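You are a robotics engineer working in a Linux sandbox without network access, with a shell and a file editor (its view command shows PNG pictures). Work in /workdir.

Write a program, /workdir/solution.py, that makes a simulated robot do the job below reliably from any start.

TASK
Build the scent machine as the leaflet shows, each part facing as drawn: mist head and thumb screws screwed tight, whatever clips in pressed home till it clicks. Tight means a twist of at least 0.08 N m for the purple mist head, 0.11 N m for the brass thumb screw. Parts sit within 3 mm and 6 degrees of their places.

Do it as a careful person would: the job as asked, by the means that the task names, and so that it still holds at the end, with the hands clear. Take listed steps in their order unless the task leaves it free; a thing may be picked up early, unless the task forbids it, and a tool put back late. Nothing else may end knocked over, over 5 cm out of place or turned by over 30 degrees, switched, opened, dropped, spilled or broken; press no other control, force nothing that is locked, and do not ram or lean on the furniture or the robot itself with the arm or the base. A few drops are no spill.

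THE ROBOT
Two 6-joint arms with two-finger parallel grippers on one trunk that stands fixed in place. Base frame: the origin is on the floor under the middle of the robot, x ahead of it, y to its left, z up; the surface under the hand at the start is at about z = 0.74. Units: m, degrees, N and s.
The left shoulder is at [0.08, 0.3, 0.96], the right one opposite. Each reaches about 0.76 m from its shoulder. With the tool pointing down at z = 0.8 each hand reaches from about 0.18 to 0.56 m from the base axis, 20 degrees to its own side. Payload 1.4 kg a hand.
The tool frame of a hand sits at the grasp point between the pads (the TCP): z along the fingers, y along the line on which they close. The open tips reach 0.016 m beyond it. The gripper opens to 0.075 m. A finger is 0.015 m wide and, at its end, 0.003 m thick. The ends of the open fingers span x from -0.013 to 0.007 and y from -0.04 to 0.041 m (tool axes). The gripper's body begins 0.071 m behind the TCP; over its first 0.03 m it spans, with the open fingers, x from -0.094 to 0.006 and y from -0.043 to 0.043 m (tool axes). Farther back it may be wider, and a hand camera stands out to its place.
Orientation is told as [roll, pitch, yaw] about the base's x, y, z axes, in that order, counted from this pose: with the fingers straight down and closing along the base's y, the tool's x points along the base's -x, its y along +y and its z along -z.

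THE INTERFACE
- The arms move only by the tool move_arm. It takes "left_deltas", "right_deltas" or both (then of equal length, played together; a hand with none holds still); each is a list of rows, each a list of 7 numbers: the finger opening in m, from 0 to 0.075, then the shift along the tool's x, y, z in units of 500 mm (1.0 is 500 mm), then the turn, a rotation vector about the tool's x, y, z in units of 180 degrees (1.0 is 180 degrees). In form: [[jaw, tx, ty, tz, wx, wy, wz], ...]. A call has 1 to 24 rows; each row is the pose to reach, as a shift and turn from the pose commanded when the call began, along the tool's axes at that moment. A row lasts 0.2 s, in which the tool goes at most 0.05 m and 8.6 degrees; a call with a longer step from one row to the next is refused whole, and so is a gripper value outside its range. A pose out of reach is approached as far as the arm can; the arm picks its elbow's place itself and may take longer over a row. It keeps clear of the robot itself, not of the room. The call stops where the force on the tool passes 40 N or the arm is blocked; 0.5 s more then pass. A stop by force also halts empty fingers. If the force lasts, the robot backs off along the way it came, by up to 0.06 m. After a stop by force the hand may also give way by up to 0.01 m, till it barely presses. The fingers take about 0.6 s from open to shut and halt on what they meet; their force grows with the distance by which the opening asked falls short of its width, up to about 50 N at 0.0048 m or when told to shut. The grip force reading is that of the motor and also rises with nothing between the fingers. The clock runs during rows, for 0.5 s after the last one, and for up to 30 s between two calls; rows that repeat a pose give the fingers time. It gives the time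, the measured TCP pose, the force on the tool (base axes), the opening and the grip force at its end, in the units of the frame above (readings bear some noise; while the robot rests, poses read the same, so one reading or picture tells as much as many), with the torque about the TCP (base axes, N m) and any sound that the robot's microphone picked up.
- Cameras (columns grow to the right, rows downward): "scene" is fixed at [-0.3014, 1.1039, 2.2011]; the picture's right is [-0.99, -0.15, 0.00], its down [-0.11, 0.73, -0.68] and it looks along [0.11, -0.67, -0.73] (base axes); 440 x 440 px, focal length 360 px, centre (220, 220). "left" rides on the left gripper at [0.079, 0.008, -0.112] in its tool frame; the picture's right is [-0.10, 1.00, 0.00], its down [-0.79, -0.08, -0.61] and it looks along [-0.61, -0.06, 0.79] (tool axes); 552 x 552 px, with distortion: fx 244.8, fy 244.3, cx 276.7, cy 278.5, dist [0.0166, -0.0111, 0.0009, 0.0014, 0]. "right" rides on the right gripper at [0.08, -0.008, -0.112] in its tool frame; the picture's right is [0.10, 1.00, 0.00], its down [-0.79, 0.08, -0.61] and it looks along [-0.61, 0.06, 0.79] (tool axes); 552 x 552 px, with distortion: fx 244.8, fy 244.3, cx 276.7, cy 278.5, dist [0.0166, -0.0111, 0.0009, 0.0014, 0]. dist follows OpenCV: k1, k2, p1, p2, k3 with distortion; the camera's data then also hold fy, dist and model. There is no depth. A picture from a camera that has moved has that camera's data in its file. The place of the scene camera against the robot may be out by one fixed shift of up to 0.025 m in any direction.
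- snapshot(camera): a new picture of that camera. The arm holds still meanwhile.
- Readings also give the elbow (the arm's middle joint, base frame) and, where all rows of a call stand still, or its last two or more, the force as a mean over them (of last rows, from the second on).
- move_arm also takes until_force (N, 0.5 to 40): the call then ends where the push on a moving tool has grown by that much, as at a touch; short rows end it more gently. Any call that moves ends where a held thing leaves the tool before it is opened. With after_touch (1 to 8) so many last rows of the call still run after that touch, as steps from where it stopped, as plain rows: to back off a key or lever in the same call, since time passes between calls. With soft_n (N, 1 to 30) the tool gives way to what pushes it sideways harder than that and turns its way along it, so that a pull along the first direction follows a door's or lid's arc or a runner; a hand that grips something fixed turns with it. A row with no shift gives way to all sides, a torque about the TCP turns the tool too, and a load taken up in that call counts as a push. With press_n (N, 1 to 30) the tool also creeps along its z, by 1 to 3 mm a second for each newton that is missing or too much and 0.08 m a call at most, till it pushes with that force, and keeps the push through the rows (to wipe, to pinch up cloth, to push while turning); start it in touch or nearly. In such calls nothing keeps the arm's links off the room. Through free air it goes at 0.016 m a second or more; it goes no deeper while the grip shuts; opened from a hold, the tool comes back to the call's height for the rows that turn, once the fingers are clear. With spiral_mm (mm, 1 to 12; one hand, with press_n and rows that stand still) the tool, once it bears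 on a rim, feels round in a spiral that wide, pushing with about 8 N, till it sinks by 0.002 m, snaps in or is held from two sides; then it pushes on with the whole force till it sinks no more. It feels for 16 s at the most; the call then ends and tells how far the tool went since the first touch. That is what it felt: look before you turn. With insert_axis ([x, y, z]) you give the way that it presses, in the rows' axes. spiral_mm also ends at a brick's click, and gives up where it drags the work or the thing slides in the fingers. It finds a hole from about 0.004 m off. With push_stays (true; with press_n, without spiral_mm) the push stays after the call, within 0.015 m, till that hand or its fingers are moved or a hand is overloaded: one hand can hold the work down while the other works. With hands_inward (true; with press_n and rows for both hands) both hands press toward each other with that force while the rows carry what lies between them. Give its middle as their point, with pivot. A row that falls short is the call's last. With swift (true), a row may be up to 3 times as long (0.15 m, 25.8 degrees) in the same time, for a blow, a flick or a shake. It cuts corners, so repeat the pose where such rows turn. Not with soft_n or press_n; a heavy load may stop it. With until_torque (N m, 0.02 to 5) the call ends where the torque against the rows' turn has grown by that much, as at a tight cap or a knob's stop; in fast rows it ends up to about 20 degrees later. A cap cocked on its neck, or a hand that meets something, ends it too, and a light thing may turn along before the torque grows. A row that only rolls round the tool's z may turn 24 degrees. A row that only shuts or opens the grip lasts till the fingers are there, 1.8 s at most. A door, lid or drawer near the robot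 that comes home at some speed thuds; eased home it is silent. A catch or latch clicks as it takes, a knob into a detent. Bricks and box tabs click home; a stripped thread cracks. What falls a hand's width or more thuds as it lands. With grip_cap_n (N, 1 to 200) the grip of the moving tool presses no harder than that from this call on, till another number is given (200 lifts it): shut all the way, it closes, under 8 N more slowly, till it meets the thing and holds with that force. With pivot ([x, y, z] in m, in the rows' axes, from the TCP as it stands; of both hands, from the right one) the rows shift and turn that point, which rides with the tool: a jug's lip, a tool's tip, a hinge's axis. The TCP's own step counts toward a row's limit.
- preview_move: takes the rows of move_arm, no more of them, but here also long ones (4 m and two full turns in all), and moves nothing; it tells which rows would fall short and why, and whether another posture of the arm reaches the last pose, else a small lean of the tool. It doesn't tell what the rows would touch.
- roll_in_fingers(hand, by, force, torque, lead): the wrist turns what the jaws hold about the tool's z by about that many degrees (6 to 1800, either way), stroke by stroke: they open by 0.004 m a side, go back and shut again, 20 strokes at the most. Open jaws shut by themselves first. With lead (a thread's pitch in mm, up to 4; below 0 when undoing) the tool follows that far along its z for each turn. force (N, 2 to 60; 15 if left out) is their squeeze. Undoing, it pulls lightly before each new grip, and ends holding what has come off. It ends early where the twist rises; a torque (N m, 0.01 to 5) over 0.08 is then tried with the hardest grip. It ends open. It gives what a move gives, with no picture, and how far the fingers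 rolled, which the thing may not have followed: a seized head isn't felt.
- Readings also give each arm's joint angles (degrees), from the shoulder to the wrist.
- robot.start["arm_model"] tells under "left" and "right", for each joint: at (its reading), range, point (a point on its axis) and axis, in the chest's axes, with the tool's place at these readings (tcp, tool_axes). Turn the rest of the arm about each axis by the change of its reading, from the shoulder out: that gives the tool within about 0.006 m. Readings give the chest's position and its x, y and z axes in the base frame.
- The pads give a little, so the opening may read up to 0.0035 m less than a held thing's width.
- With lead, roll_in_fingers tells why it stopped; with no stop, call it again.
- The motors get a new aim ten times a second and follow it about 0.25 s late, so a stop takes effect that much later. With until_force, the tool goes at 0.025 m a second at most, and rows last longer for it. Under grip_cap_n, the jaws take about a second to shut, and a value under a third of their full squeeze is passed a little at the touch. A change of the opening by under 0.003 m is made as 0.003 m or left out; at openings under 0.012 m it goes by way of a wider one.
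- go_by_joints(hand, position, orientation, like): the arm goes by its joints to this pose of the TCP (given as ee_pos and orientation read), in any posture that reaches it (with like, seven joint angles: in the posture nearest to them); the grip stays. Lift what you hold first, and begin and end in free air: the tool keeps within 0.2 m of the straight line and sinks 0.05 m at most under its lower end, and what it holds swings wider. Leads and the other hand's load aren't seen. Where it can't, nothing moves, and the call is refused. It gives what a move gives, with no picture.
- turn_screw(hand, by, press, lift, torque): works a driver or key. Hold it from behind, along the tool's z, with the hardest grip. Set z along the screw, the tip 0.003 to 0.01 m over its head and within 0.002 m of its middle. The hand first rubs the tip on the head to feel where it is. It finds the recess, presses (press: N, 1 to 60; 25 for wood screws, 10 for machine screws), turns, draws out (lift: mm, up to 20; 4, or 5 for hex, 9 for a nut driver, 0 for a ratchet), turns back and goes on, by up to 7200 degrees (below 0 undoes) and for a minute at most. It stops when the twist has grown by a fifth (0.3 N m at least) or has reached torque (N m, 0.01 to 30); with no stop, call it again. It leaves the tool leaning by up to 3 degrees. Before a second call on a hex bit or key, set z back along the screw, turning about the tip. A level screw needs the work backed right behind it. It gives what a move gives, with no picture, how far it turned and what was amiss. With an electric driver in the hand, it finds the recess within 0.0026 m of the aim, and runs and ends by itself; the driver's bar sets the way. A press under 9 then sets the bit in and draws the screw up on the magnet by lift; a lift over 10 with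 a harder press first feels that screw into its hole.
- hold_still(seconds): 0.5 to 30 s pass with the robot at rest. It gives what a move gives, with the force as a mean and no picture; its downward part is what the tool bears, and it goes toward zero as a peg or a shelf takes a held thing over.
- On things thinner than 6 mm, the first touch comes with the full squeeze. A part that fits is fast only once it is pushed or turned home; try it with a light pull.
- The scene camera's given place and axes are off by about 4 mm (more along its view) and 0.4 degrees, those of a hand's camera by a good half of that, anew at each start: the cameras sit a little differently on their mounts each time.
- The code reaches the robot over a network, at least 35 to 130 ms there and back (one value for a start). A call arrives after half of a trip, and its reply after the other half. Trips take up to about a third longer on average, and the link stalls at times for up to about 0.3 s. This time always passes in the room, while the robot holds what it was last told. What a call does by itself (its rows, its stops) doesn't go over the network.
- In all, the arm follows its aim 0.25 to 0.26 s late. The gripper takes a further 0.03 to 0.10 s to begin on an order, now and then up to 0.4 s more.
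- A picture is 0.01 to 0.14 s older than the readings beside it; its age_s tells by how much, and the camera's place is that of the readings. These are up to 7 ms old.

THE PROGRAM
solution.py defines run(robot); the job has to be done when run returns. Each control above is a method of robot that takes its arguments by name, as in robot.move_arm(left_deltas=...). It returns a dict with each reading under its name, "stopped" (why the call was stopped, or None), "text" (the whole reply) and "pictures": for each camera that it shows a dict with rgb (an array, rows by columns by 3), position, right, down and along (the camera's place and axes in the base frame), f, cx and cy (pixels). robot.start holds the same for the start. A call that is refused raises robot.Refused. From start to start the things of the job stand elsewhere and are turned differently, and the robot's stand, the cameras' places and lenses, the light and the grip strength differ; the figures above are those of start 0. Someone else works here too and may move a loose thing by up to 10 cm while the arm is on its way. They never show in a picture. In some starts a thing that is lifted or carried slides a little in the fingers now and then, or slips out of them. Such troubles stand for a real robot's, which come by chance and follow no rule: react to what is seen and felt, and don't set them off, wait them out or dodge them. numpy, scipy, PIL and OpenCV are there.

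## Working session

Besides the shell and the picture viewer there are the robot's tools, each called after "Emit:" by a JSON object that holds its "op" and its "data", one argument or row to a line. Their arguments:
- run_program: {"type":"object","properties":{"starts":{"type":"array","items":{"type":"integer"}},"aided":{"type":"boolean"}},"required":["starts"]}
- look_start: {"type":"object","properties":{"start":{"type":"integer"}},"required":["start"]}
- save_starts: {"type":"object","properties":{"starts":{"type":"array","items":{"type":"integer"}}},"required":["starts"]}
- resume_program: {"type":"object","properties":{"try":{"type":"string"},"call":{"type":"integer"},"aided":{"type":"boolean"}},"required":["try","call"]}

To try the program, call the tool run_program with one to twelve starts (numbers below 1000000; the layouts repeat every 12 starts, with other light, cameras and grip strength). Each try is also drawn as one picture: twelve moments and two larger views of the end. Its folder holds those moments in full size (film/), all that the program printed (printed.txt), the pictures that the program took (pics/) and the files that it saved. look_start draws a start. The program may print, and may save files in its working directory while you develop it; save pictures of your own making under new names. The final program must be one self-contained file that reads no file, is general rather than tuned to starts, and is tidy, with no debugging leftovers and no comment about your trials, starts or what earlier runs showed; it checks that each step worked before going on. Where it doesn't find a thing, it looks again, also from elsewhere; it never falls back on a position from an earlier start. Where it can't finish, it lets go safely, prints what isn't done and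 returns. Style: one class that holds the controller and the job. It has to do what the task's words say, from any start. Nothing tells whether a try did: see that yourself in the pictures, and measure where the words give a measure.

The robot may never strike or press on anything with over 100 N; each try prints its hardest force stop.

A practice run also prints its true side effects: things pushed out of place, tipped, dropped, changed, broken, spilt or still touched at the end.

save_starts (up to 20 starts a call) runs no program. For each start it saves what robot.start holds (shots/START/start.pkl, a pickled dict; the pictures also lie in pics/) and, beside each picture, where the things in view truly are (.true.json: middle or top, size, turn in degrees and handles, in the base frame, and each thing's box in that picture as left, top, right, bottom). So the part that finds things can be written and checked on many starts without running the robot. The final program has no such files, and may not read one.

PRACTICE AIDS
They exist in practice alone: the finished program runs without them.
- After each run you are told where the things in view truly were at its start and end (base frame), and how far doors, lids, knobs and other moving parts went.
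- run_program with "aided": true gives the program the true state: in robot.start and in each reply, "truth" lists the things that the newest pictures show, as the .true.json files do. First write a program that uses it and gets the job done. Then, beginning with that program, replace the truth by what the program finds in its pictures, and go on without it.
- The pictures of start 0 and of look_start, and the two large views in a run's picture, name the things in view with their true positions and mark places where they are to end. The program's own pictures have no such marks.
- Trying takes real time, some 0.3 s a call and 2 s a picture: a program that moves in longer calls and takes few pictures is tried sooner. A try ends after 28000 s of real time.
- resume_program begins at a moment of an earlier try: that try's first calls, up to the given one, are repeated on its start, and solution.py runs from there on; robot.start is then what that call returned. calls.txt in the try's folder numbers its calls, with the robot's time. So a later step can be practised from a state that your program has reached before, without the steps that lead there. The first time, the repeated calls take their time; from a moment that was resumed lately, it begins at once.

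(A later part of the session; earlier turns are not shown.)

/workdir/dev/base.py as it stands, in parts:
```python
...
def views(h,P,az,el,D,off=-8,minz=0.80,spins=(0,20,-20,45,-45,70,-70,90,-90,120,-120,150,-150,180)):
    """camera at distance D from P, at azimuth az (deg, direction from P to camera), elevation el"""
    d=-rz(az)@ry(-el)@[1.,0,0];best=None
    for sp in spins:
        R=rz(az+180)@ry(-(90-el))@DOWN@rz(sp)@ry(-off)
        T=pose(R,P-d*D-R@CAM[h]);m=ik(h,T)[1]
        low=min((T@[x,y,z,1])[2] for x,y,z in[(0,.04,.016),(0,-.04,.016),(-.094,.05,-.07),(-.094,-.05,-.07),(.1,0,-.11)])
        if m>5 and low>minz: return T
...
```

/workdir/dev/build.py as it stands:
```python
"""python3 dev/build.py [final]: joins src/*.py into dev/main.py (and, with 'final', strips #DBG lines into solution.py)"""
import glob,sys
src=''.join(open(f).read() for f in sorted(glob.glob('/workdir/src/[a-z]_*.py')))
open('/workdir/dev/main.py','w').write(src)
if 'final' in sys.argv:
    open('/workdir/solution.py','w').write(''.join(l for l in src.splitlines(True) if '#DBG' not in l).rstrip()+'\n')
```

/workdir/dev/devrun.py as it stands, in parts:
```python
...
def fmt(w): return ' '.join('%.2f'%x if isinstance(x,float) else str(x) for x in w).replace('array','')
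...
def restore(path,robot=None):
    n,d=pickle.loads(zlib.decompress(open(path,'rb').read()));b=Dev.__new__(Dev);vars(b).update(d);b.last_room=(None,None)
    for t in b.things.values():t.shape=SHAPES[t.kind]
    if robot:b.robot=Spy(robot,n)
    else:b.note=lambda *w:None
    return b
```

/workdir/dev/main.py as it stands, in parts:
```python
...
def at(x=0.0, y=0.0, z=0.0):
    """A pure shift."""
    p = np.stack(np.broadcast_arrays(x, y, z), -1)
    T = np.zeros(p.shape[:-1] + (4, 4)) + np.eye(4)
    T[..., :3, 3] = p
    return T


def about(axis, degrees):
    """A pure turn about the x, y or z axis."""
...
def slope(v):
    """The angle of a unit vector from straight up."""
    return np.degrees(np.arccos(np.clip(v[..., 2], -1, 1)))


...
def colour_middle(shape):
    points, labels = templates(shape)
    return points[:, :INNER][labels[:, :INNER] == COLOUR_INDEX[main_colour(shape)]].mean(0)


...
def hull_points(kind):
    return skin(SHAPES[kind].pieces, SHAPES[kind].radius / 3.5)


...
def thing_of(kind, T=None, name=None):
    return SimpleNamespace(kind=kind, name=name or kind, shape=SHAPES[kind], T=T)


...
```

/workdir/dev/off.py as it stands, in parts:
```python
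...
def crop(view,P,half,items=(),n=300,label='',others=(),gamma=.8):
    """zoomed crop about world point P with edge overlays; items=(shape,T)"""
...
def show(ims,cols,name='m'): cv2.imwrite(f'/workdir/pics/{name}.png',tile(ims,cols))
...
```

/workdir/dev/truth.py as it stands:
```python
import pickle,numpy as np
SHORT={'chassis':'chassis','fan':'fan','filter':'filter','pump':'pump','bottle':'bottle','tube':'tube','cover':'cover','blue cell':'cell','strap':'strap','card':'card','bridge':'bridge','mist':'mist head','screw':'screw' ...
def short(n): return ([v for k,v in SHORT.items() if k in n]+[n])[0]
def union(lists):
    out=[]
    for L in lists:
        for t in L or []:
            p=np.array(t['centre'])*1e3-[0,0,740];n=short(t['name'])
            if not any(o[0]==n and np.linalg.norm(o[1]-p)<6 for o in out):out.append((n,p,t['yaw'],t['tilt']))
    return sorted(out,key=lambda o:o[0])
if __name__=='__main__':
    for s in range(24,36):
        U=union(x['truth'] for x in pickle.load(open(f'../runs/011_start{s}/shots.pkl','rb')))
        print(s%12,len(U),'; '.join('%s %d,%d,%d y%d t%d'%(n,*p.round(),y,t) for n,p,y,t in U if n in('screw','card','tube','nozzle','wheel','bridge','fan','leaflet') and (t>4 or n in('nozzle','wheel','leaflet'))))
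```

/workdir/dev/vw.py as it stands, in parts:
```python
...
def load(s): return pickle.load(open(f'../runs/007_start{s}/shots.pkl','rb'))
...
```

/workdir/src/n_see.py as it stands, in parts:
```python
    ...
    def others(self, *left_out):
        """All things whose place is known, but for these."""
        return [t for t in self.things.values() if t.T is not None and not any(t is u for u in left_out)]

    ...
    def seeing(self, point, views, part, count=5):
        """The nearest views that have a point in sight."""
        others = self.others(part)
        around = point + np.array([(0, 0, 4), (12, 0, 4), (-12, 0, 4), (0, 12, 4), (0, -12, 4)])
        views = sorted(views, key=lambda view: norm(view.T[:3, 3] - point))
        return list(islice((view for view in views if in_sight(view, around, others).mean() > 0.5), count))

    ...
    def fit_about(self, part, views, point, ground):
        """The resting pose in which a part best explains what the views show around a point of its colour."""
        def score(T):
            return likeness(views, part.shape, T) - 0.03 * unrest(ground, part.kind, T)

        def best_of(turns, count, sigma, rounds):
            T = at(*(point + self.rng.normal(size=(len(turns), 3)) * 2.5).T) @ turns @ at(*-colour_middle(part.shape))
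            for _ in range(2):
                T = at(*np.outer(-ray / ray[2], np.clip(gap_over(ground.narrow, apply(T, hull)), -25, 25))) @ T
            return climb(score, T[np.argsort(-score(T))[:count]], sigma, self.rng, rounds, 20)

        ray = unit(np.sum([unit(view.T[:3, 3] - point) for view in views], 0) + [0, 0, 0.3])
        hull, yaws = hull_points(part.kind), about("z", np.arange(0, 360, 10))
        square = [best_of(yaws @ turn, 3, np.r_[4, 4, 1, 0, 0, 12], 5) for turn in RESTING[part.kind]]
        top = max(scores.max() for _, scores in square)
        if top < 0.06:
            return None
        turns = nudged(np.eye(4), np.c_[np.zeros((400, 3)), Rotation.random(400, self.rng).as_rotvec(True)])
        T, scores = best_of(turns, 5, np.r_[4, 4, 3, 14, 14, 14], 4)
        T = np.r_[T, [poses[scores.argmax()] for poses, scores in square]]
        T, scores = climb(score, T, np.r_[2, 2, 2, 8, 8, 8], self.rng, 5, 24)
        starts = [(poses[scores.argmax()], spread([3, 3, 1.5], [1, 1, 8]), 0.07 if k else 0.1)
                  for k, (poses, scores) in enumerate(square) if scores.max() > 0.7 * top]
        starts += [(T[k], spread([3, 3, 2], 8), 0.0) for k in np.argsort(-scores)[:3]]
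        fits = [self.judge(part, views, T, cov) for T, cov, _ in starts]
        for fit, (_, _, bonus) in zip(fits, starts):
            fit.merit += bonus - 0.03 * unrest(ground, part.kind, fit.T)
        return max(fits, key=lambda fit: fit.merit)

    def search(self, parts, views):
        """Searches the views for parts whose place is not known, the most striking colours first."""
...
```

Emit:
{"op": "run_program", "data": {
  "starts": [36,37,38,39,40,41]
}}

```text
start 36: the program ran to its end; ended at 179 s after 93 calls; force stops 0; side effects: none; picture: runs/013_start36/film.png
truly, at the start (base frame, m): scent machine chassis middle [0.51, -0.123, 0.784], turned 97.0 degrees; black fan middle [0.524, -0.286, 0.76], turned 25.0 degrees; yellow air filter middle [0.412, -0.449, 0.768], turned -90.0 degrees; air pump middle [0.628, -0.402, 0.771], turned -40.0 degrees; square oil bottle middle [0.567, -0.437, 0.769], turned 28.0 degrees; white suction tube middle [0.493, -0.483, 0.763], turned -118.0 degrees; white cover middle [0.572, 0.185, 0.794], turned -90.0 degrees; blue cell middle [0.343, 0.3, 0.747], turned -69.0 degrees; blue cell middle [0.42, 0.18, 0.753], turned 40.0 degrees; blue cell middle [0.448, 0.268, 0.756], turned -90.0 degrees; blue cell middle [0.428, 0.103, 0.753], turned 107.0 degrees; red cell strap middle [0.467, 0.13, 0.751], turned 0.0 degrees; green circuit card middle [0.361, -0.555, 0.746], turned -76.0 degrees; orange air bridge middle [0.46, -0.416, 0.753], turned 100.0 degrees; purple mist head middle [0.593, -0.338, 0.761], turned -168.0 degrees; brass thumb screw middle [0.641, -0.508, 0.758], turned 83.0 degrees
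truly, at the end (base frame, m): scent machine chassis middle [0.51, -0.123, 0.784], turned 97.0 degrees; black fan middle [0.524, -0.286, 0.76], turned 25.0 degrees; yellow air filter middle [0.412, -0.449, 0.768], turned -90.0 degrees; air pump middle [0.628, -0.402, 0.771], turned -40.0 degrees; square oil bottle middle [0.567, -0.437, 0.769], turned 28.0 degrees; white suction tube middle [0.493, -0.483, 0.763], turned -118.0 degrees; white cover middle [0.572, 0.185, 0.794], turned -90.0 degrees; blue cell middle [0.42, 0.18, 0.753], turned 40.0 degrees; blue cell middle [0.448, 0.268, 0.756], turned -90.0 degrees; red cell strap middle [0.467, 0.13, 0.751], turned 0.0 degrees; green circuit card middle [0.361, -0.555, 0.746], turned -76.0 degrees; orange air bridge middle [0.46, -0.416, 0.753], turned 100.0 degrees; brass thumb screw middle [0.641, -0.508, 0.758], turned 83.0 degrees; brass thumb screw middle [0.344, -0.45, 0.752], turned 67.0 degrees; machine parts board middle [0.503, 0.185, 0.745], turned -90.0 degrees; orange slim bottle middle [0.649, 0.387, 0.506], turned -90.0 degrees

start 37: the program ran to its end; ended at 166 s after 90 calls; force stops 0; side effects: none; picture: runs/013_start37/film.png
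truly, at the start (base frame, m): scent machine chassis middle [0.575, -0.076, 0.784], turned 43.0 degrees; black fan middle [0.544, -0.309, 0.766], turned -104.0 degrees; yellow air filter middle [0.453, -0.375, 0.768], turned -90.0 degrees; air pump middle [0.395, -0.315, 0.765], turned 93.0 degrees; square oil bottle middle [0.48, -0.448, 0.769], turned 180.0 degrees; white suction tube middle [0.67, -0.288, 0.769], turned -111.0 degrees; white cover middle [0.622, 0.235, 0.794], turned -90.0 degrees; blue cell middle [0.404, 0.299, 0.755], turned 14.0 degrees; blue cell middle [0.46, 0.052, 0.747], turned 35.0 degrees; blue cell middle [0.384, 0.195, 0.747], turned 25.0 degrees; blue cell middle [0.499, 0.335, 0.758], turned -4.0 degrees; red cell strap middle [0.517, 0.18, 0.751], turned 0.0 degrees; orange air bridge middle [0.494, -0.279, 0.753], turned 55.0 degrees; purple mist head middle [0.605, -0.406, 0.761], turned -170.0 degrees; brass thumb screw middle [0.423, -0.495, 0.758], turned 59.0 degrees; brass thumb screw middle [0.666, -0.446, 0.758], turned -125.0 degrees
truly, at the end (base frame, m): scent machine chassis middle [0.575, -0.076, 0.784], turned 43.0 degrees; black fan middle [0.544, -0.309, 0.766], turned -104.0 degrees; yellow air filter middle [0.453, -0.375, 0.768], turned -90.0 degrees; air pump middle [0.395, -0.315, 0.765], turned 93.0 degrees; square oil bottle middle [0.48, -0.448, 0.769], turned 180.0 degrees; white cover middle [0.622, 0.235, 0.794], turned -90.0 degrees; blue cell middle [0.404, 0.299, 0.755], turned 14.0 degrees; blue cell middle [0.499, 0.335, 0.758], turned -4.0 degrees; green circuit card middle [0.54, -0.519, 0.745], turned 175.0 degrees; orange air bridge middle [0.494, -0.279, 0.753], turned 55.0 degrees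; purple mist head middle [0.605, -0.406, 0.761], turned -170.0 degrees; brass thumb screw middle [0.423, -0.495, 0.758], turned 59.0 degrees; brass thumb screw middle [0.666, -0.446, 0.758], turned -125.0 degrees; machine parts board middle [0.553, 0.235, 0.745], turned -90.0 degrees; roll-on parts board middle [0.749, 0.372, 0.48], turned -90.0 degrees; machine fittings board middle [0.553, -0.375, 0.763], turned -90.0 degrees

start 38: the program ran to its end; ended at 181 s after 97 calls; force stops 0; side effects: none; picture: runs/013_start38/film.png
truly, at the start (base frame, m): scent machine chassis middle [0.586, 0.016, 0.784], turned -174.0 degrees; black fan middle [0.573, -0.178, 0.766], turned -137.0 degrees; yellow air filter middle [0.453, -0.275, 0.768], turned -90.0 degrees; air pump middle [0.5, -0.233, 0.771], turned 98.0 degrees; white suction tube middle [0.62, -0.176, 0.751], turned -6.0 degrees; white cover middle [0.622, 0.335, 0.794], turned -90.0 degrees; blue cell middle [0.449, 0.295, 0.753], turned 59.0 degrees; blue cell middle [0.522, 0.483, 0.747], turned 9.0 degrees; blue cell middle [0.612, 0.492, 0.747], turned -5.0 degrees; blue cell middle [0.434, 0.435, 0.758], turned 67.0 degrees; red cell strap middle [0.517, 0.28, 0.751], turned 0.0 degrees; green circuit card middle [0.41, -0.137, 0.747], turned -69.0 degrees; orange air bridge middle [0.512, -0.121, 0.747], turned 3.0 degrees; purple mist head middle [0.711, -0.27, 0.755], turned -100.0 degrees; brass thumb screw middle [0.396, -0.312, 0.752], turned 52.0 degrees; brass thumb screw middle [0.529, -0.457, 0.752], turned 97.0 degrees
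truly, at the end (base frame, m): scent machine chassis middle [0.586, 0.016, 0.784], turned -174.0 degrees; black fan middle [0.573, -0.178, 0.766], turned -137.0 degrees; yellow air filter middle [0.453, -0.275, 0.768], turned -90.0 degrees; air pump middle [0.5, -0.233, 0.771], turned 98.0 degrees; white suction tube middle [0.62, -0.176, 0.751], turned -6.0 degrees; white cover middle [0.622, 0.335, 0.794], turned -90.0 degrees; blue cell middle [0.522, 0.483, 0.747], turned 9.0 degrees; blue cell middle [0.612, 0.492, 0.747], turned -5.0 degrees; green circuit card middle [0.41, -0.137, 0.747], turned -69.0 degrees; orange air bridge middle [0.512, -0.121, 0.747], turned 3.0 degrees; brass thumb screw middle [0.396, -0.312, 0.752], turned 52.0 degrees; brass thumb screw middle [0.529, -0.457, 0.752], turned 97.0 degrees; machine parts board middle [0.553, 0.335, 0.745], turned -90.0 degrees; pink gift pack middle [0.67, 0.955, 0.754], turned -90.0 degrees; roll-on parts board middle [0.749, 0.472, 0.48], turned -90.0 degrees; machine fittings board middle [0.553, -0.275, 0.763], turned -90.0 degrees

start 39: the program ran to its end; ended at 166 s after 89 calls; force stops 0; side effects: none; picture: runs/013_start39/film.png
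truly, at the start (base frame, m): scent machine chassis middle [0.537, -0.105, 0.784], turned 160.0 degrees; black fan middle [0.662, -0.35, 0.746], turned -56.0 degrees; yellow air filter middle [0.396, -0.413, 0.768], turned -89.0 degrees; air pump middle [0.661, -0.455, 0.765], turned 24.0 degrees; square oil bottle middle [0.562, -0.358, 0.769], turned 97.0 degrees; white suction tube middle [0.378, -0.536, 0.769], turned 54.0 degrees; white cover middle [0.572, 0.185, 0.794], turned -90.0 degrees; blue cell middle [0.447, 0.219, 0.753], turned 13.0 degrees; blue cell middle [0.381, 0.219, 0.756], turned 96.0 degrees; blue cell middle [0.398, 0.351, 0.747], turned 167.0 degrees; blue cell middle [0.478, 0.268, 0.756], turned -90.0 degrees; red cell strap middle [0.467, 0.13, 0.751], turned 0.0 degrees; green circuit card middle [0.496, -0.32, 0.75], turned 71.0 degrees; orange air bridge middle [0.578, -0.502, 0.753], turned 88.0 degrees; purple mist head middle [0.517, -0.433, 0.761], turned -5.0 degrees; brass thumb screw middle [0.368, -0.355, 0.758], turned -166.0 degrees
truly, at the end (base frame, m): scent machine chassis middle [0.537, -0.105, 0.784], turned 160.0 degrees; black fan middle [0.662, -0.35, 0.746], turned -56.0 degrees; yellow air filter middle [0.396, -0.413, 0.768], turned -89.0 degrees; air pump middle [0.661, -0.455, 0.765], turned 24.0 degrees; square oil bottle middle [0.562, -0.358, 0.769], turned 97.0 degrees; white suction tube middle [0.378, -0.536, 0.769], turned 54.0 degrees; white cover middle [0.572, 0.185, 0.794], turned -90.0 degrees; blue cell middle [0.398, 0.351, 0.747], turned 167.0 degrees; blue cell middle [0.478, 0.268, 0.756], turned -90.0 degrees; red cell strap middle [0.467, 0.13, 0.751], turned 0.0 degrees; green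 circuit card middle [0.496, -0.32, 0.75], turned 71.0 degrees; orange air bridge middle [0.578, -0.502, 0.753], turned 88.0 degrees; purple mist head middle [0.517, -0.433, 0.761], turned -5.0 degrees; brass thumb screw middle [0.368, -0.355, 0.758], turned -166.0 degrees; black timer wheel middle [0.53, 0.037, 0.747], turned -172.0 degrees; machine parts board middle [0.503, 0.185, 0.745], turned -90.0 degrees

start 40: the program ran to its end; ended at 169 s after 88 calls; force stops 0; side effects: none; picture: runs/013_start40/film.png
truly, at the start (base frame, m): scent machine chassis middle [0.559, -0.075, 0.784], turned -162.0 degrees; black fan middle [0.434, -0.394, 0.763], turned 92.0 degrees; yellow air filter middle [0.455, -0.375, 0.768], turned -90.0 degrees; air pump middle [0.712, -0.359, 0.765], turned -33.0 degrees; square oil bottle middle [0.551, -0.335, 0.769], turned 39.0 degrees; white suction tube middle [0.408, -0.515, 0.763], turned -135.0 degrees; white cover middle [0.623, 0.238, 0.794], turned -92.0 degrees; blue cell middle [0.569, 0.388, 0.747], turned -13.0 degrees; blue cell middle [0.483, 0.367, 0.758], turned 60.0 degrees; blue cell middle [0.4, 0.166, 0.754], turned -161.0 degrees; blue cell middle [0.377, 0.193, 0.747], turned 116.0 degrees; red cell strap middle [0.517, 0.187, 0.751], turned -2.0 degrees; green circuit card middle [0.571, -0.237, 0.746], turned 169.0 degrees; orange air bridge middle [0.705, -0.229, 0.747], turned -178.0 degrees; purple mist head middle [0.496, -0.34, 0.761], turned 14.0 degrees; brass thumb screw middle [0.575, -0.481, 0.758], turned -87.0 degrees
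truly, at the end (base frame, m): scent machine chassis middle [0.559, -0.075, 0.784], turned -162.0 degrees; black fan middle [0.434, -0.394, 0.763], turned 92.0 degrees; yellow air filter middle [0.455, -0.375, 0.768], turned -90.0 degrees; air pump middle [0.712, -0.359, 0.765], turned -33.0 degrees; square oil bottle middle [0.551, -0.335, 0.769], turned 39.0 degrees; white suction tube middle [0.408, -0.515, 0.763], turned -135.0 degrees; white cover middle [0.623, 0.238, 0.794], turned -92.0 degrees; blue cell middle [0.569, 0.388, 0.747], turned -13.0 degrees; blue cell middle [0.377, 0.193, 0.747], turned 116.0 degrees; red cell strap middle [0.517, 0.187, 0.751], turned -2.0 degrees; green circuit card middle [0.571, -0.237, 0.746], turned 169.0 degrees; purple mist head middle [0.496, -0.34, 0.761], turned 14.0 degrees; brass thumb screw middle [0.748, -0.44, 0.75], turned 169.0 degrees; brass thumb screw middle [0.575, -0.481, 0.758], turned -87.0 degrees; machine parts board middle [0.555, 0.24, 0.745], turned -92.0 degrees; folded blue t-shirt middle [0.617, 0.855, 0.754], turned -90.0 degrees

start 41: the program ran to its end; ended at 160 s after 89 calls; force stops 0; side effects: none; picture: runs/013_start41/film.png
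truly, at the start (base frame, m): scent machine chassis middle [0.604, -0.113, 0.784], turned -119.0 degrees; black fan middle [0.563, -0.44, 0.766], turned -47.0 degrees; yellow air filter middle [0.44, -0.427, 0.768], turned -90.0 degrees; air pump middle [0.712, -0.397, 0.765], turned -30.0 degrees; square oil bottle middle [0.556, -0.516, 0.769], turned -12.0 degrees; white suction tube middle [0.604, -0.409, 0.769], turned -67.0 degrees; white cover middle [0.622, 0.185, 0.794], turned -90.0 degrees; blue cell middle [0.519, 0.247, 0.758], turned 119.0 degrees; blue cell middle [0.4, 0.329, 0.747], turned 175.0 degrees; blue cell middle [0.46, 0.046, 0.754], turned -84.0 degrees; blue cell middle [0.393, 0.175, 0.752], turned -153.0 degrees; red cell strap middle [0.517, 0.13, 0.751], turned 0.0 degrees; green circuit card middle [0.524, -0.383, 0.75], turned 167.0 degrees; purple mist head middle [0.41, -0.239, 0.755], turned 88.0 degrees; brass thumb screw middle [0.624, -0.474, 0.758], turned -48.0 degrees; brass thumb screw middle [0.663, -0.459, 0.758], turned -85.0 degrees
truly, at the end (base frame, m): scent machine chassis middle [0.604, -0.113, 0.784], turned -119.0 degrees; black fan middle [0.563, -0.44, 0.766], turned -47.0 degrees; yellow air filter middle [0.44, -0.427, 0.768], turned -90.0 degrees; air pump middle [0.712, -0.397, 0.765], turned -30.0 degrees; square oil bottle middle [0.556, -0.516, 0.769], turned -12.0 degrees; white suction tube middle [0.604, -0.409, 0.769], turned -67.0 degrees; white cover middle [0.622, 0.185, 0.794], turned -90.0 degrees; blue cell middle [0.467, 0.273, 0.758], turned 123.0 degrees; blue cell middle [0.4, 0.329, 0.747], turned 175.0 degrees; blue cell middle [0.393, 0.174, 0.752], turned -153.0 degrees;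 red cell strap middle [0.517, 0.13, 0.751], turned 0.0 degrees; green circuit card middle [0.524, -0.383, 0.75], turned 167.0 degrees; purple mist head middle [0.41, -0.239, 0.755], turned 88.0 degrees; brass thumb screw middle [0.624, -0.474, 0.758], turned -48.0 degrees; brass thumb screw middle [0.663, -0.459, 0.758], turned -85.0 degrees; machine parts board middle [0.553, 0.185, 0.745], turned -90.0 degrees
```

```bash
cd /workdir/dev; export OMP_NUM_THREADS=1; tail -qn1 ../runs/013_start*/log.txt; cat > t_find.py <<'E'
from devrun import *
from off import crop,show,classes
from truth import union
import glob
KINDS=['cell']*4+['card','strap','filter','fan','bottle','pump','tube','bridge','mist head','screw','screw','wheel','nozzle']
def stock(n):
    b=restore(sorted(glob.glob(f'/workdir/runs/*_start{n}/ck_stock.pkl'))[-1]);b.things={k:t for k,t in b.things.items() if t.shape.radius>100}
    b.truth=union(x['truth'] for x in pickle.load(open(f'/workdir/runs/011_start{24+int(n)%12}/shots.pkl','rb')));return b
def found(n,verbose=False):
    b=stock(n)
    if verbose:b.note=lambda *w:print(fmt(w))
    P=[thing_of(k,None,k+str(i)) for i,k in enumerate(KINDS)]
    for p in P:b.things[p.name]=p
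    t=time.time();b.search(P,b.views);b.t=time.time()-t;b.P=P
    return b
def gauge(b):
    A=np.array([[p for n,p,y,_ in b.truth if n==k][0][:2] for k in('chassis','cover','filter')]);B=np.array([b.things[k].T[:2,3] for k in('chassis','cover','filter6')])
    M=cv2.estimateAffinePartial2D(A,B,ransacReprojThreshold=50)[0];return lambda p:np.r_[M@np.r_[p[:2],1],p[2]]
if __name__=='__main__':
  for n in sys.argv[1:]:
    b=found(n,len(sys.argv)==2);g=gauge(b);out=[]
    for p in b.P:
        if p.T is None:out.append(p.kind+' MISSING');continue
        c=[(norm(g(x)-p.T[:3,3]),t) for k,x,y,t in b.truth if k==p.kind];e,t=min(c) if c else (0,0)
        mt=slope(p.T[:3,2]);bad=e>9 or p.fit.merit<.8 or (p.kind!='cell' and min(abs(mt-t),abs(abs(mt-t)-90)if p.kind in('bridge','fan') else 99,abs(mt+t-180)if p.kind in('wheel','filter','fan','strap','bridge') else 99)>8)
        if bad:out.append('%s e%.0f tilt %.0f/%.0f sup %.2f like %.2f'%(p.kind,e,mt,t,p.fit.support,p.fit.likeness))
    print(n,len(b.views),'%.1fs'%b.t,'; '.join(out))
    pickle.dump({p.name:p.T for p in b.P},open(f'parts{n}.pkl','wb'))
    if len(sys.argv)==2:show([crop(v,p.T[:3,3],max(p.shape.radius*1.2,25),[(p.shape,p.T)],160,others=b.others(),label=p.kind) for p in b.P if p.T is not None for v in (b.seeing(p.T[:3,3],b.views,p)*2)[:2]],10)
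E
python3 - <<'E'
p='../src/n_see.py';s=open(p).read()
s=s.replace('''            T = at(*(point + self.rng.normal(size=(len(turns), 3)) * 2.5).T) @ turns @ at(*-colour_middle(part.shape))
''','''            turns = np.repeat(turns, 1 + 150 // len(turns), 0)
            within = self.rng.normal(size=(len(turns), 3)) * (1 + 0.3 * np.abs(part.shape.corners).max(0))
            T = at(*point) @ turns @ at(*(within - colour_middle(part.shape)).T)
''')
s=s.replace("best_of(yaws @ turn, 3, np.r_[4, 4, 1, 0, 0, 12], 5)","best_of(yaws @ turn, 3, np.r_[far, far, 1, 0, 0, 10], 5)")
s=s.replace('''        hull, yaws = hull_points(part.kind), about("z", np.arange(0, 360, 10))''','''        hull, yaws, far = hull_points(part.kind), about("z", np.arange(0, 360, 10)), 1 + part.shape.radius / 8''')
open(p,'w').write(s)
E
python3 build.py; (python3 t_find.py 36 37 38 > /tmp/a 2>&1 & python3 t_find.py 39 40 41 >/tmp/b 2>&1; wait); cat /tmp/a /tmp/b; python3 - <<'E'
from t_find import *
b=stock(36)
show([cv2.resize(np.clip(v.image/64,0,255).astype('u1')[::-1,::-1,::-1],None,fx=.55,fy=.55,interpolation=cv2.INTER_AREA) for v in b.views[16:]],6)
E
```

```text
  CHECKPOINT stock call 93 real 147 cpu 29
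  CHECKPOINT stock call 90 real 131 cpu 28
  CHECKPOINT stock call 97 real 136 cpu 27
  CHECKPOINT stock call 89 real 138 cpu 27
  CHECKPOINT stock call 88 real 141 cpu 26
  CHECKPOINT stock call 89 real 136 cpu 27
36 42 14.9s tube e4 tilt 84/75 sup 0.67 like 0.21; nozzle e495 tilt 179/0 sup 0.21 like 0.58
Traceback (most recent call last):
  File "/workdir/dev/t_find.py", line 21, in <module>
    b=found(n,len(sys.argv)==2);g=gauge(b);out=[]
                                  ~~~~~^^^
  File "/workdir/dev/t_find.py", line 17, in gauge
    A=np.array([[p for n,p,y,_ in b.truth if n==k][0][:2] for k in('chassis','cover','filter')]);B=np.array([b.things[k].T[:2,3] for k in('chassis','cover','filter6')])
                                                                                                             ~~~~~~~~~~~~~^^^^^^
TypeError: 'NoneType' object is not subscriptable
39 41 17.4s filter e6 tilt 0/0 sup 0.45 like 0.30; tube MISSING; nozzle MISSING
40 41 13.2s cell e15 tilt 0/99 sup 0.78 like 0.69; filter e10 tilt 3/10 sup 0.45 like 0.25; fan e285 tilt 91/47 sup 0.36 like 0.33; tube MISSING; nozzle e217 tilt 90/0 sup 0.27 like 0.47
41 42 12.7s cell e59 tilt 0/9 sup 0.86 like 0.62; tube MISSING
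```

View /workdir/pics/m.png

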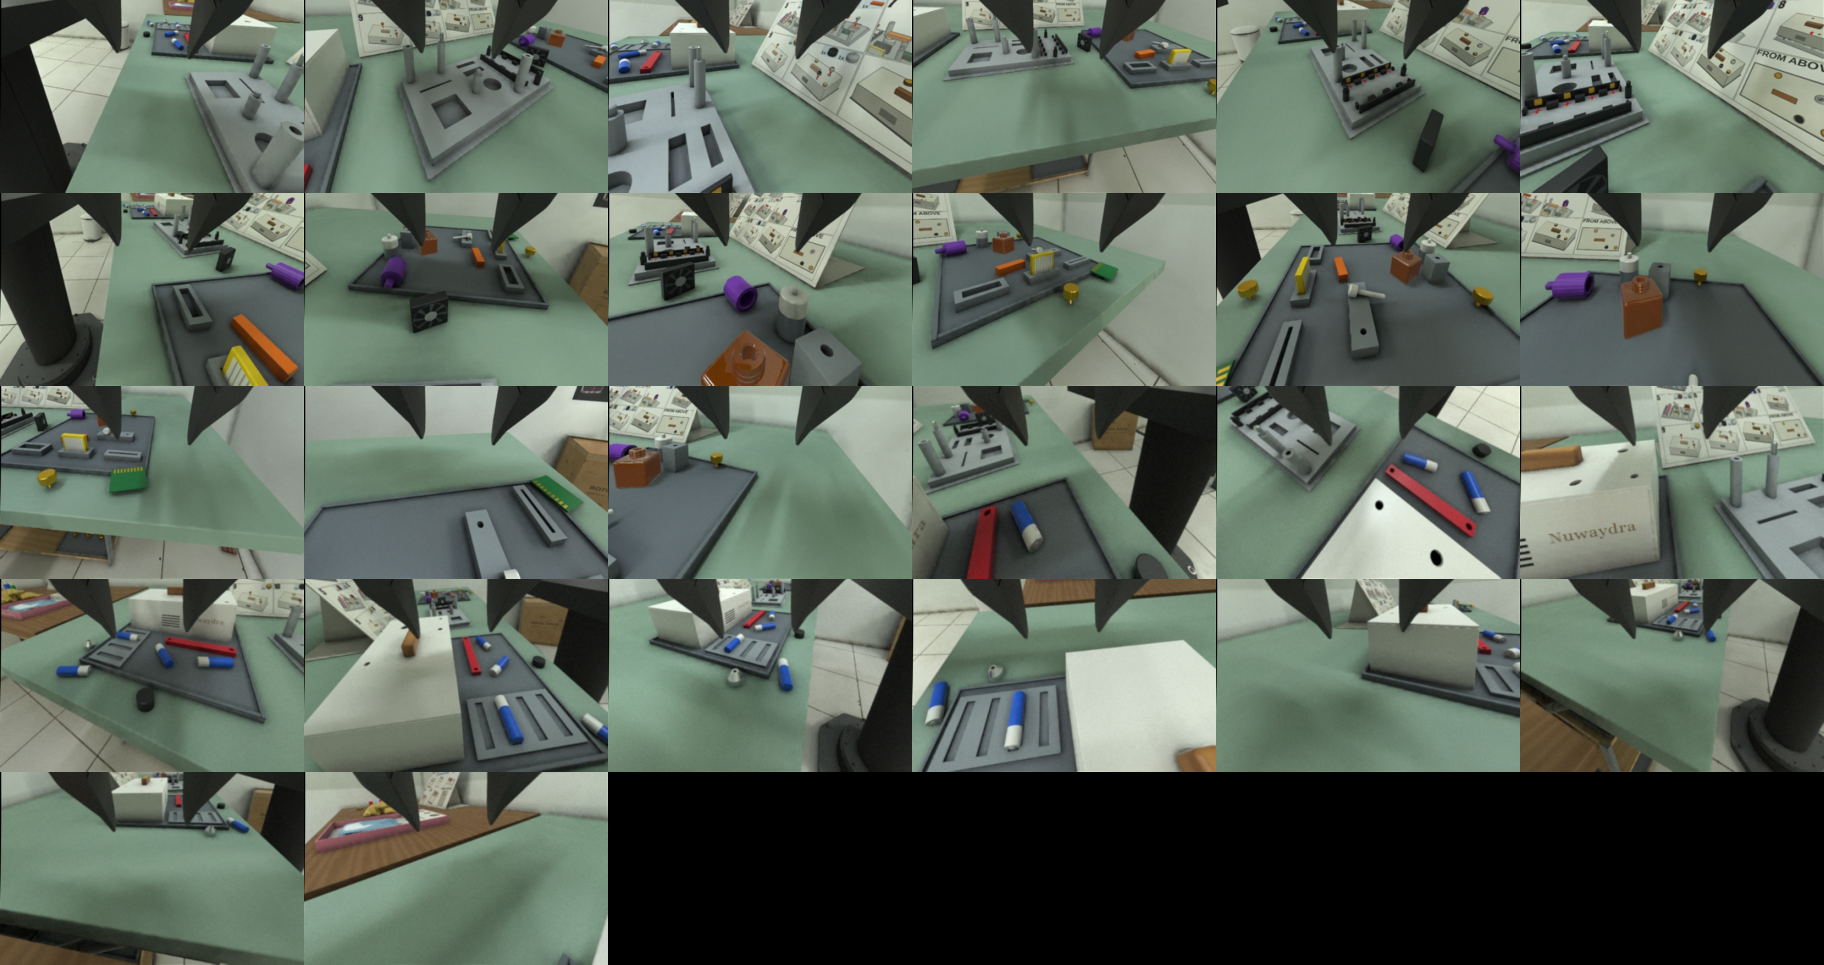

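```bash
cd /workdir; ls -la src dev runs | head -100; wc -l src/*.py
```

```text
dev:
total 157540
drwxr-xr-x 3 agent agent      4096 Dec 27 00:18 .
drwxr-xr-x 8 agent agent      4096 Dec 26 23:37 ..
drwxr-xr-x 2 agent agent      4096 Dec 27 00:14 __pycache__
-rw-r--r-- 1 agent agent      6166 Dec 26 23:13 base.py
-rw-r--r-- 1 agent agent       408 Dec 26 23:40 build.py
-rw-r--r-- 1 agent agent      1676 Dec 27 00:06 cal24.pkl
-rw-r--r-- 1 agent agent      1676 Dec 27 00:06 cal25.pkl
-rw-r--r-- 1 agent agent      1676 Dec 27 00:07 cal26.pkl
-rw-r--r-- 1 agent agent      1676 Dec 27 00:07 cal27.pkl
-rw-r--r-- 1 agent agent      1676 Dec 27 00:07 cal28.pkl
-rw-r--r-- 1 agent agent      1676 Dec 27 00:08 cal29.pkl
-rw-r--r-- 1 agent agent      1676 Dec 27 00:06 cal30.pkl
-rw-r--r-- 1 agent agent      1676 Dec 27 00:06 cal31.pkl
-rw-r--r-- 1 agent agent      1676 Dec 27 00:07 cal32.pkl
-rw-r--r-- 1 agent agent      1676 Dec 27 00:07 cal33.pkl
-rw-r--r-- 1 agent agent      1676 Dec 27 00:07 cal34.pkl
-rw-r--r-- 1 agent agent      1676 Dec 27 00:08 cal35.pkl
-rw-r--r-- 1 agent agent      1311 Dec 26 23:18 calib0.py
-rw-r--r-- 1 agent agent 161006435 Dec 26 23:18 ch2.pkl
-rw-r--r-- 1 agent agent      1648 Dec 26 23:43 collect.py
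-rw-r--r-- 1 agent agent      2213 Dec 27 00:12 devrun.py
-rw-r--r-- 1 agent agent      7207 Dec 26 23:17 eng.py
-rw-r--r-- 1 agent agent      2198 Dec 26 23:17 fitch.py
-rw-r--r-- 1 agent agent       901 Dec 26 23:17 fitch2.py
-rw-r--r-- 1 agent agent       503 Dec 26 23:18 fitch3.py
-rw-r--r-- 1 agent agent      1952 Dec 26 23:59 fitch4.py
-rw-r--r-- 1 agent agent      1064 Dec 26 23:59 fitcover.py
-rw-r--r-- 1 agent agent       955 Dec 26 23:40 fitfinger.py
-rw-r--r-- 1 agent agent      2130 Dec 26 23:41 fitfinger2.py
-rw-r--r-- 1 agent agent      4032 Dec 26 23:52 fitparts.py
-rw-r--r-- 1 agent agent      2432 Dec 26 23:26 fittray.py
-rw-r--r-- 1 agent agent       811 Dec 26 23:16 geo0.py
-rw-r--r-- 1 agent agent      1581 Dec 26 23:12 kin0.py
-rw-r--r-- 1 agent agent      1099 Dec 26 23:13 leaf.py
-rw-r--r-- 1 agent agent     63889 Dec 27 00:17 main.py
-rw-r--r-- 1 agent agent       603 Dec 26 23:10 mont.py
-rw-r--r-- 1 agent agent      4247 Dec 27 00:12 off.py
-rw-r--r-- 1 agent agent      2842 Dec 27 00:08 parts24.pkl
-rw-r--r-- 1 agent agent      3001 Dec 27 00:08 parts25.pkl
-rw-r--r-- 1 agent agent      3001 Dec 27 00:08 parts26.pkl
-rw-r--r-- 1 agent agent      2842 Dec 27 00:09 parts27.pkl
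-rw-r--r-- 1 agent agent      3001 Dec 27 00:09 parts28.pkl
-rw-r--r-- 1 agent agent      2842 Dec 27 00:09 parts29.pkl
-rw-r--r-- 1 agent agent      2842 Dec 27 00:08 parts30.pkl
-rw-r--r-- 1 agent agent      2683 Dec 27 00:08 parts31.pkl
-rw-r--r-- 1 agent agent      2842 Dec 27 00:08 parts32.pkl
-rw-r--r-- 1 agent agent      2842 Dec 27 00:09 parts33.pkl
-rw-r--r-- 1 agent agent      3001 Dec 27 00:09 parts34.pkl
-rw-r--r-- 1 agent agent      2524 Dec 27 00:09 parts35.pkl
-rw-r--r-- 1 agent agent      3001 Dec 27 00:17 parts36.pkl
-rw-r--r-- 1 agent agent      2683 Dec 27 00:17 parts39.pkl
-rw-r--r-- 1 agent agent      2842 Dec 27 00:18 parts40.pkl
-rw-r--r-- 1 agent agent      2842 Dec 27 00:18 parts41.pkl
-rw-r--r-- 1 agent agent       488 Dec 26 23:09 show_truth.py
-rw-r--r-- 1 agent agent       526 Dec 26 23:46 t1.py
-rw-r--r-- 1 agent agent      2298 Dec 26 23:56 t_cal.py
-rw-r--r-- 1 agent agent      2007 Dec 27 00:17 t_find.py
-rw-r--r-- 1 agent agent      1083 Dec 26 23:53 truth.py
-rw-r--r-- 1 agent agent       446 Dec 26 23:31 vw.py

runs:
total 136
drwxr-xr-x 34 agent agent 4096 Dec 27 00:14 .
drwxr-xr-x  8 agent agent 4096 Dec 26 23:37 ..
drwxr-xr-x  3 agent agent 4096 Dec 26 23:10 002_start1
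drwxr-xr-x  4 agent agent 4096 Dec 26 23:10 003_start0
drwxr-xr-x  4 agent agent 4096 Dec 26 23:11 004_start0
drwxr-xr-x  4 agent agent 4096 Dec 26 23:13 005_start0
drwxr-xr-x  4 agent agent 4096 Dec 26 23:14 006_start0
drwxr-xr-x  4 agent agent 4096 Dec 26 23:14 006_start8
drwxr-xr-x  4 agent agent 4096 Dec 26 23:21 007_start0
drwxr-xr-x  4 agent agent 4096 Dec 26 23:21 007_start2
drwxr-xr-x  4 agent agent 4096 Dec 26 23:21 007_start3
drwxr-xr-x  4 agent agent 4096 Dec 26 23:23 008_start0
drwxr-xr-x  4 agent agent 4096 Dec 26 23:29 009_start0
drwxr-xr-x  4 agent agent 4096 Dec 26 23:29 009_start5
drwxr-xr-x  4 agent agent 4096 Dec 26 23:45 011_start24
drwxr-xr-x  4 agent agent 4096 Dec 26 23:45 011_start25
drwxr-xr-x  4 agent agent 4096 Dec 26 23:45 011_start26
drwxr-xr-x  4 agent agent 4096 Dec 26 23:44 011_start27
drwxr-xr-x  4 agent agent 4096 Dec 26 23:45 011_start28
drwxr-xr-x  4 agent agent 4096 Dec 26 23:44 011_start29
drwxr-xr-x  4 agent agent 4096 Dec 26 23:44 011_start30
drwxr-xr-x  4 agent agent 4096 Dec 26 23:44 011_start31
drwxr-xr-x  4 agent agent 4096 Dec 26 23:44 011_start32
drwxr-xr-x  4 agent agent 4096 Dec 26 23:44 011_start33
drwxr-xr-x  4 agent agent 4096 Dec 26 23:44 011_start34
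drwxr-xr-x  4 agent agent 4096 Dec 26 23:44 011_start35
drwxr-xr-x  4 agent agent 4096 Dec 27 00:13 012_start36
drwxr-xr-x  4 agent agent 4096 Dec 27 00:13 012_start37
drwxr-xr-x  4 agent agent 4096 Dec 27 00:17 013_start36
drwxr-xr-x  4 agent agent 4096 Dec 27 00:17 013_start37
drwxr-xr-x  4 agent agent 4096 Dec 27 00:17 013_start38
drwxr-xr-x  4 agent agent 4096 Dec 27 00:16 013_start39
drwxr-xr-x  4 agent agent 4096 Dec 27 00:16 013_start40
drwxr-xr-x  4 agent agent 4096 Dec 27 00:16 013_start41

src:
  283 src/a_geom.py
   95 src/b_shapes.py
  118 src/c_vision.py
  194 src/d_search.py
   97 src/e_plan.py
   63 src/m_class.py
  238 src/n_see.py
  124 src/o_move.py
   43 src/p_survey.py
 1255 total
```

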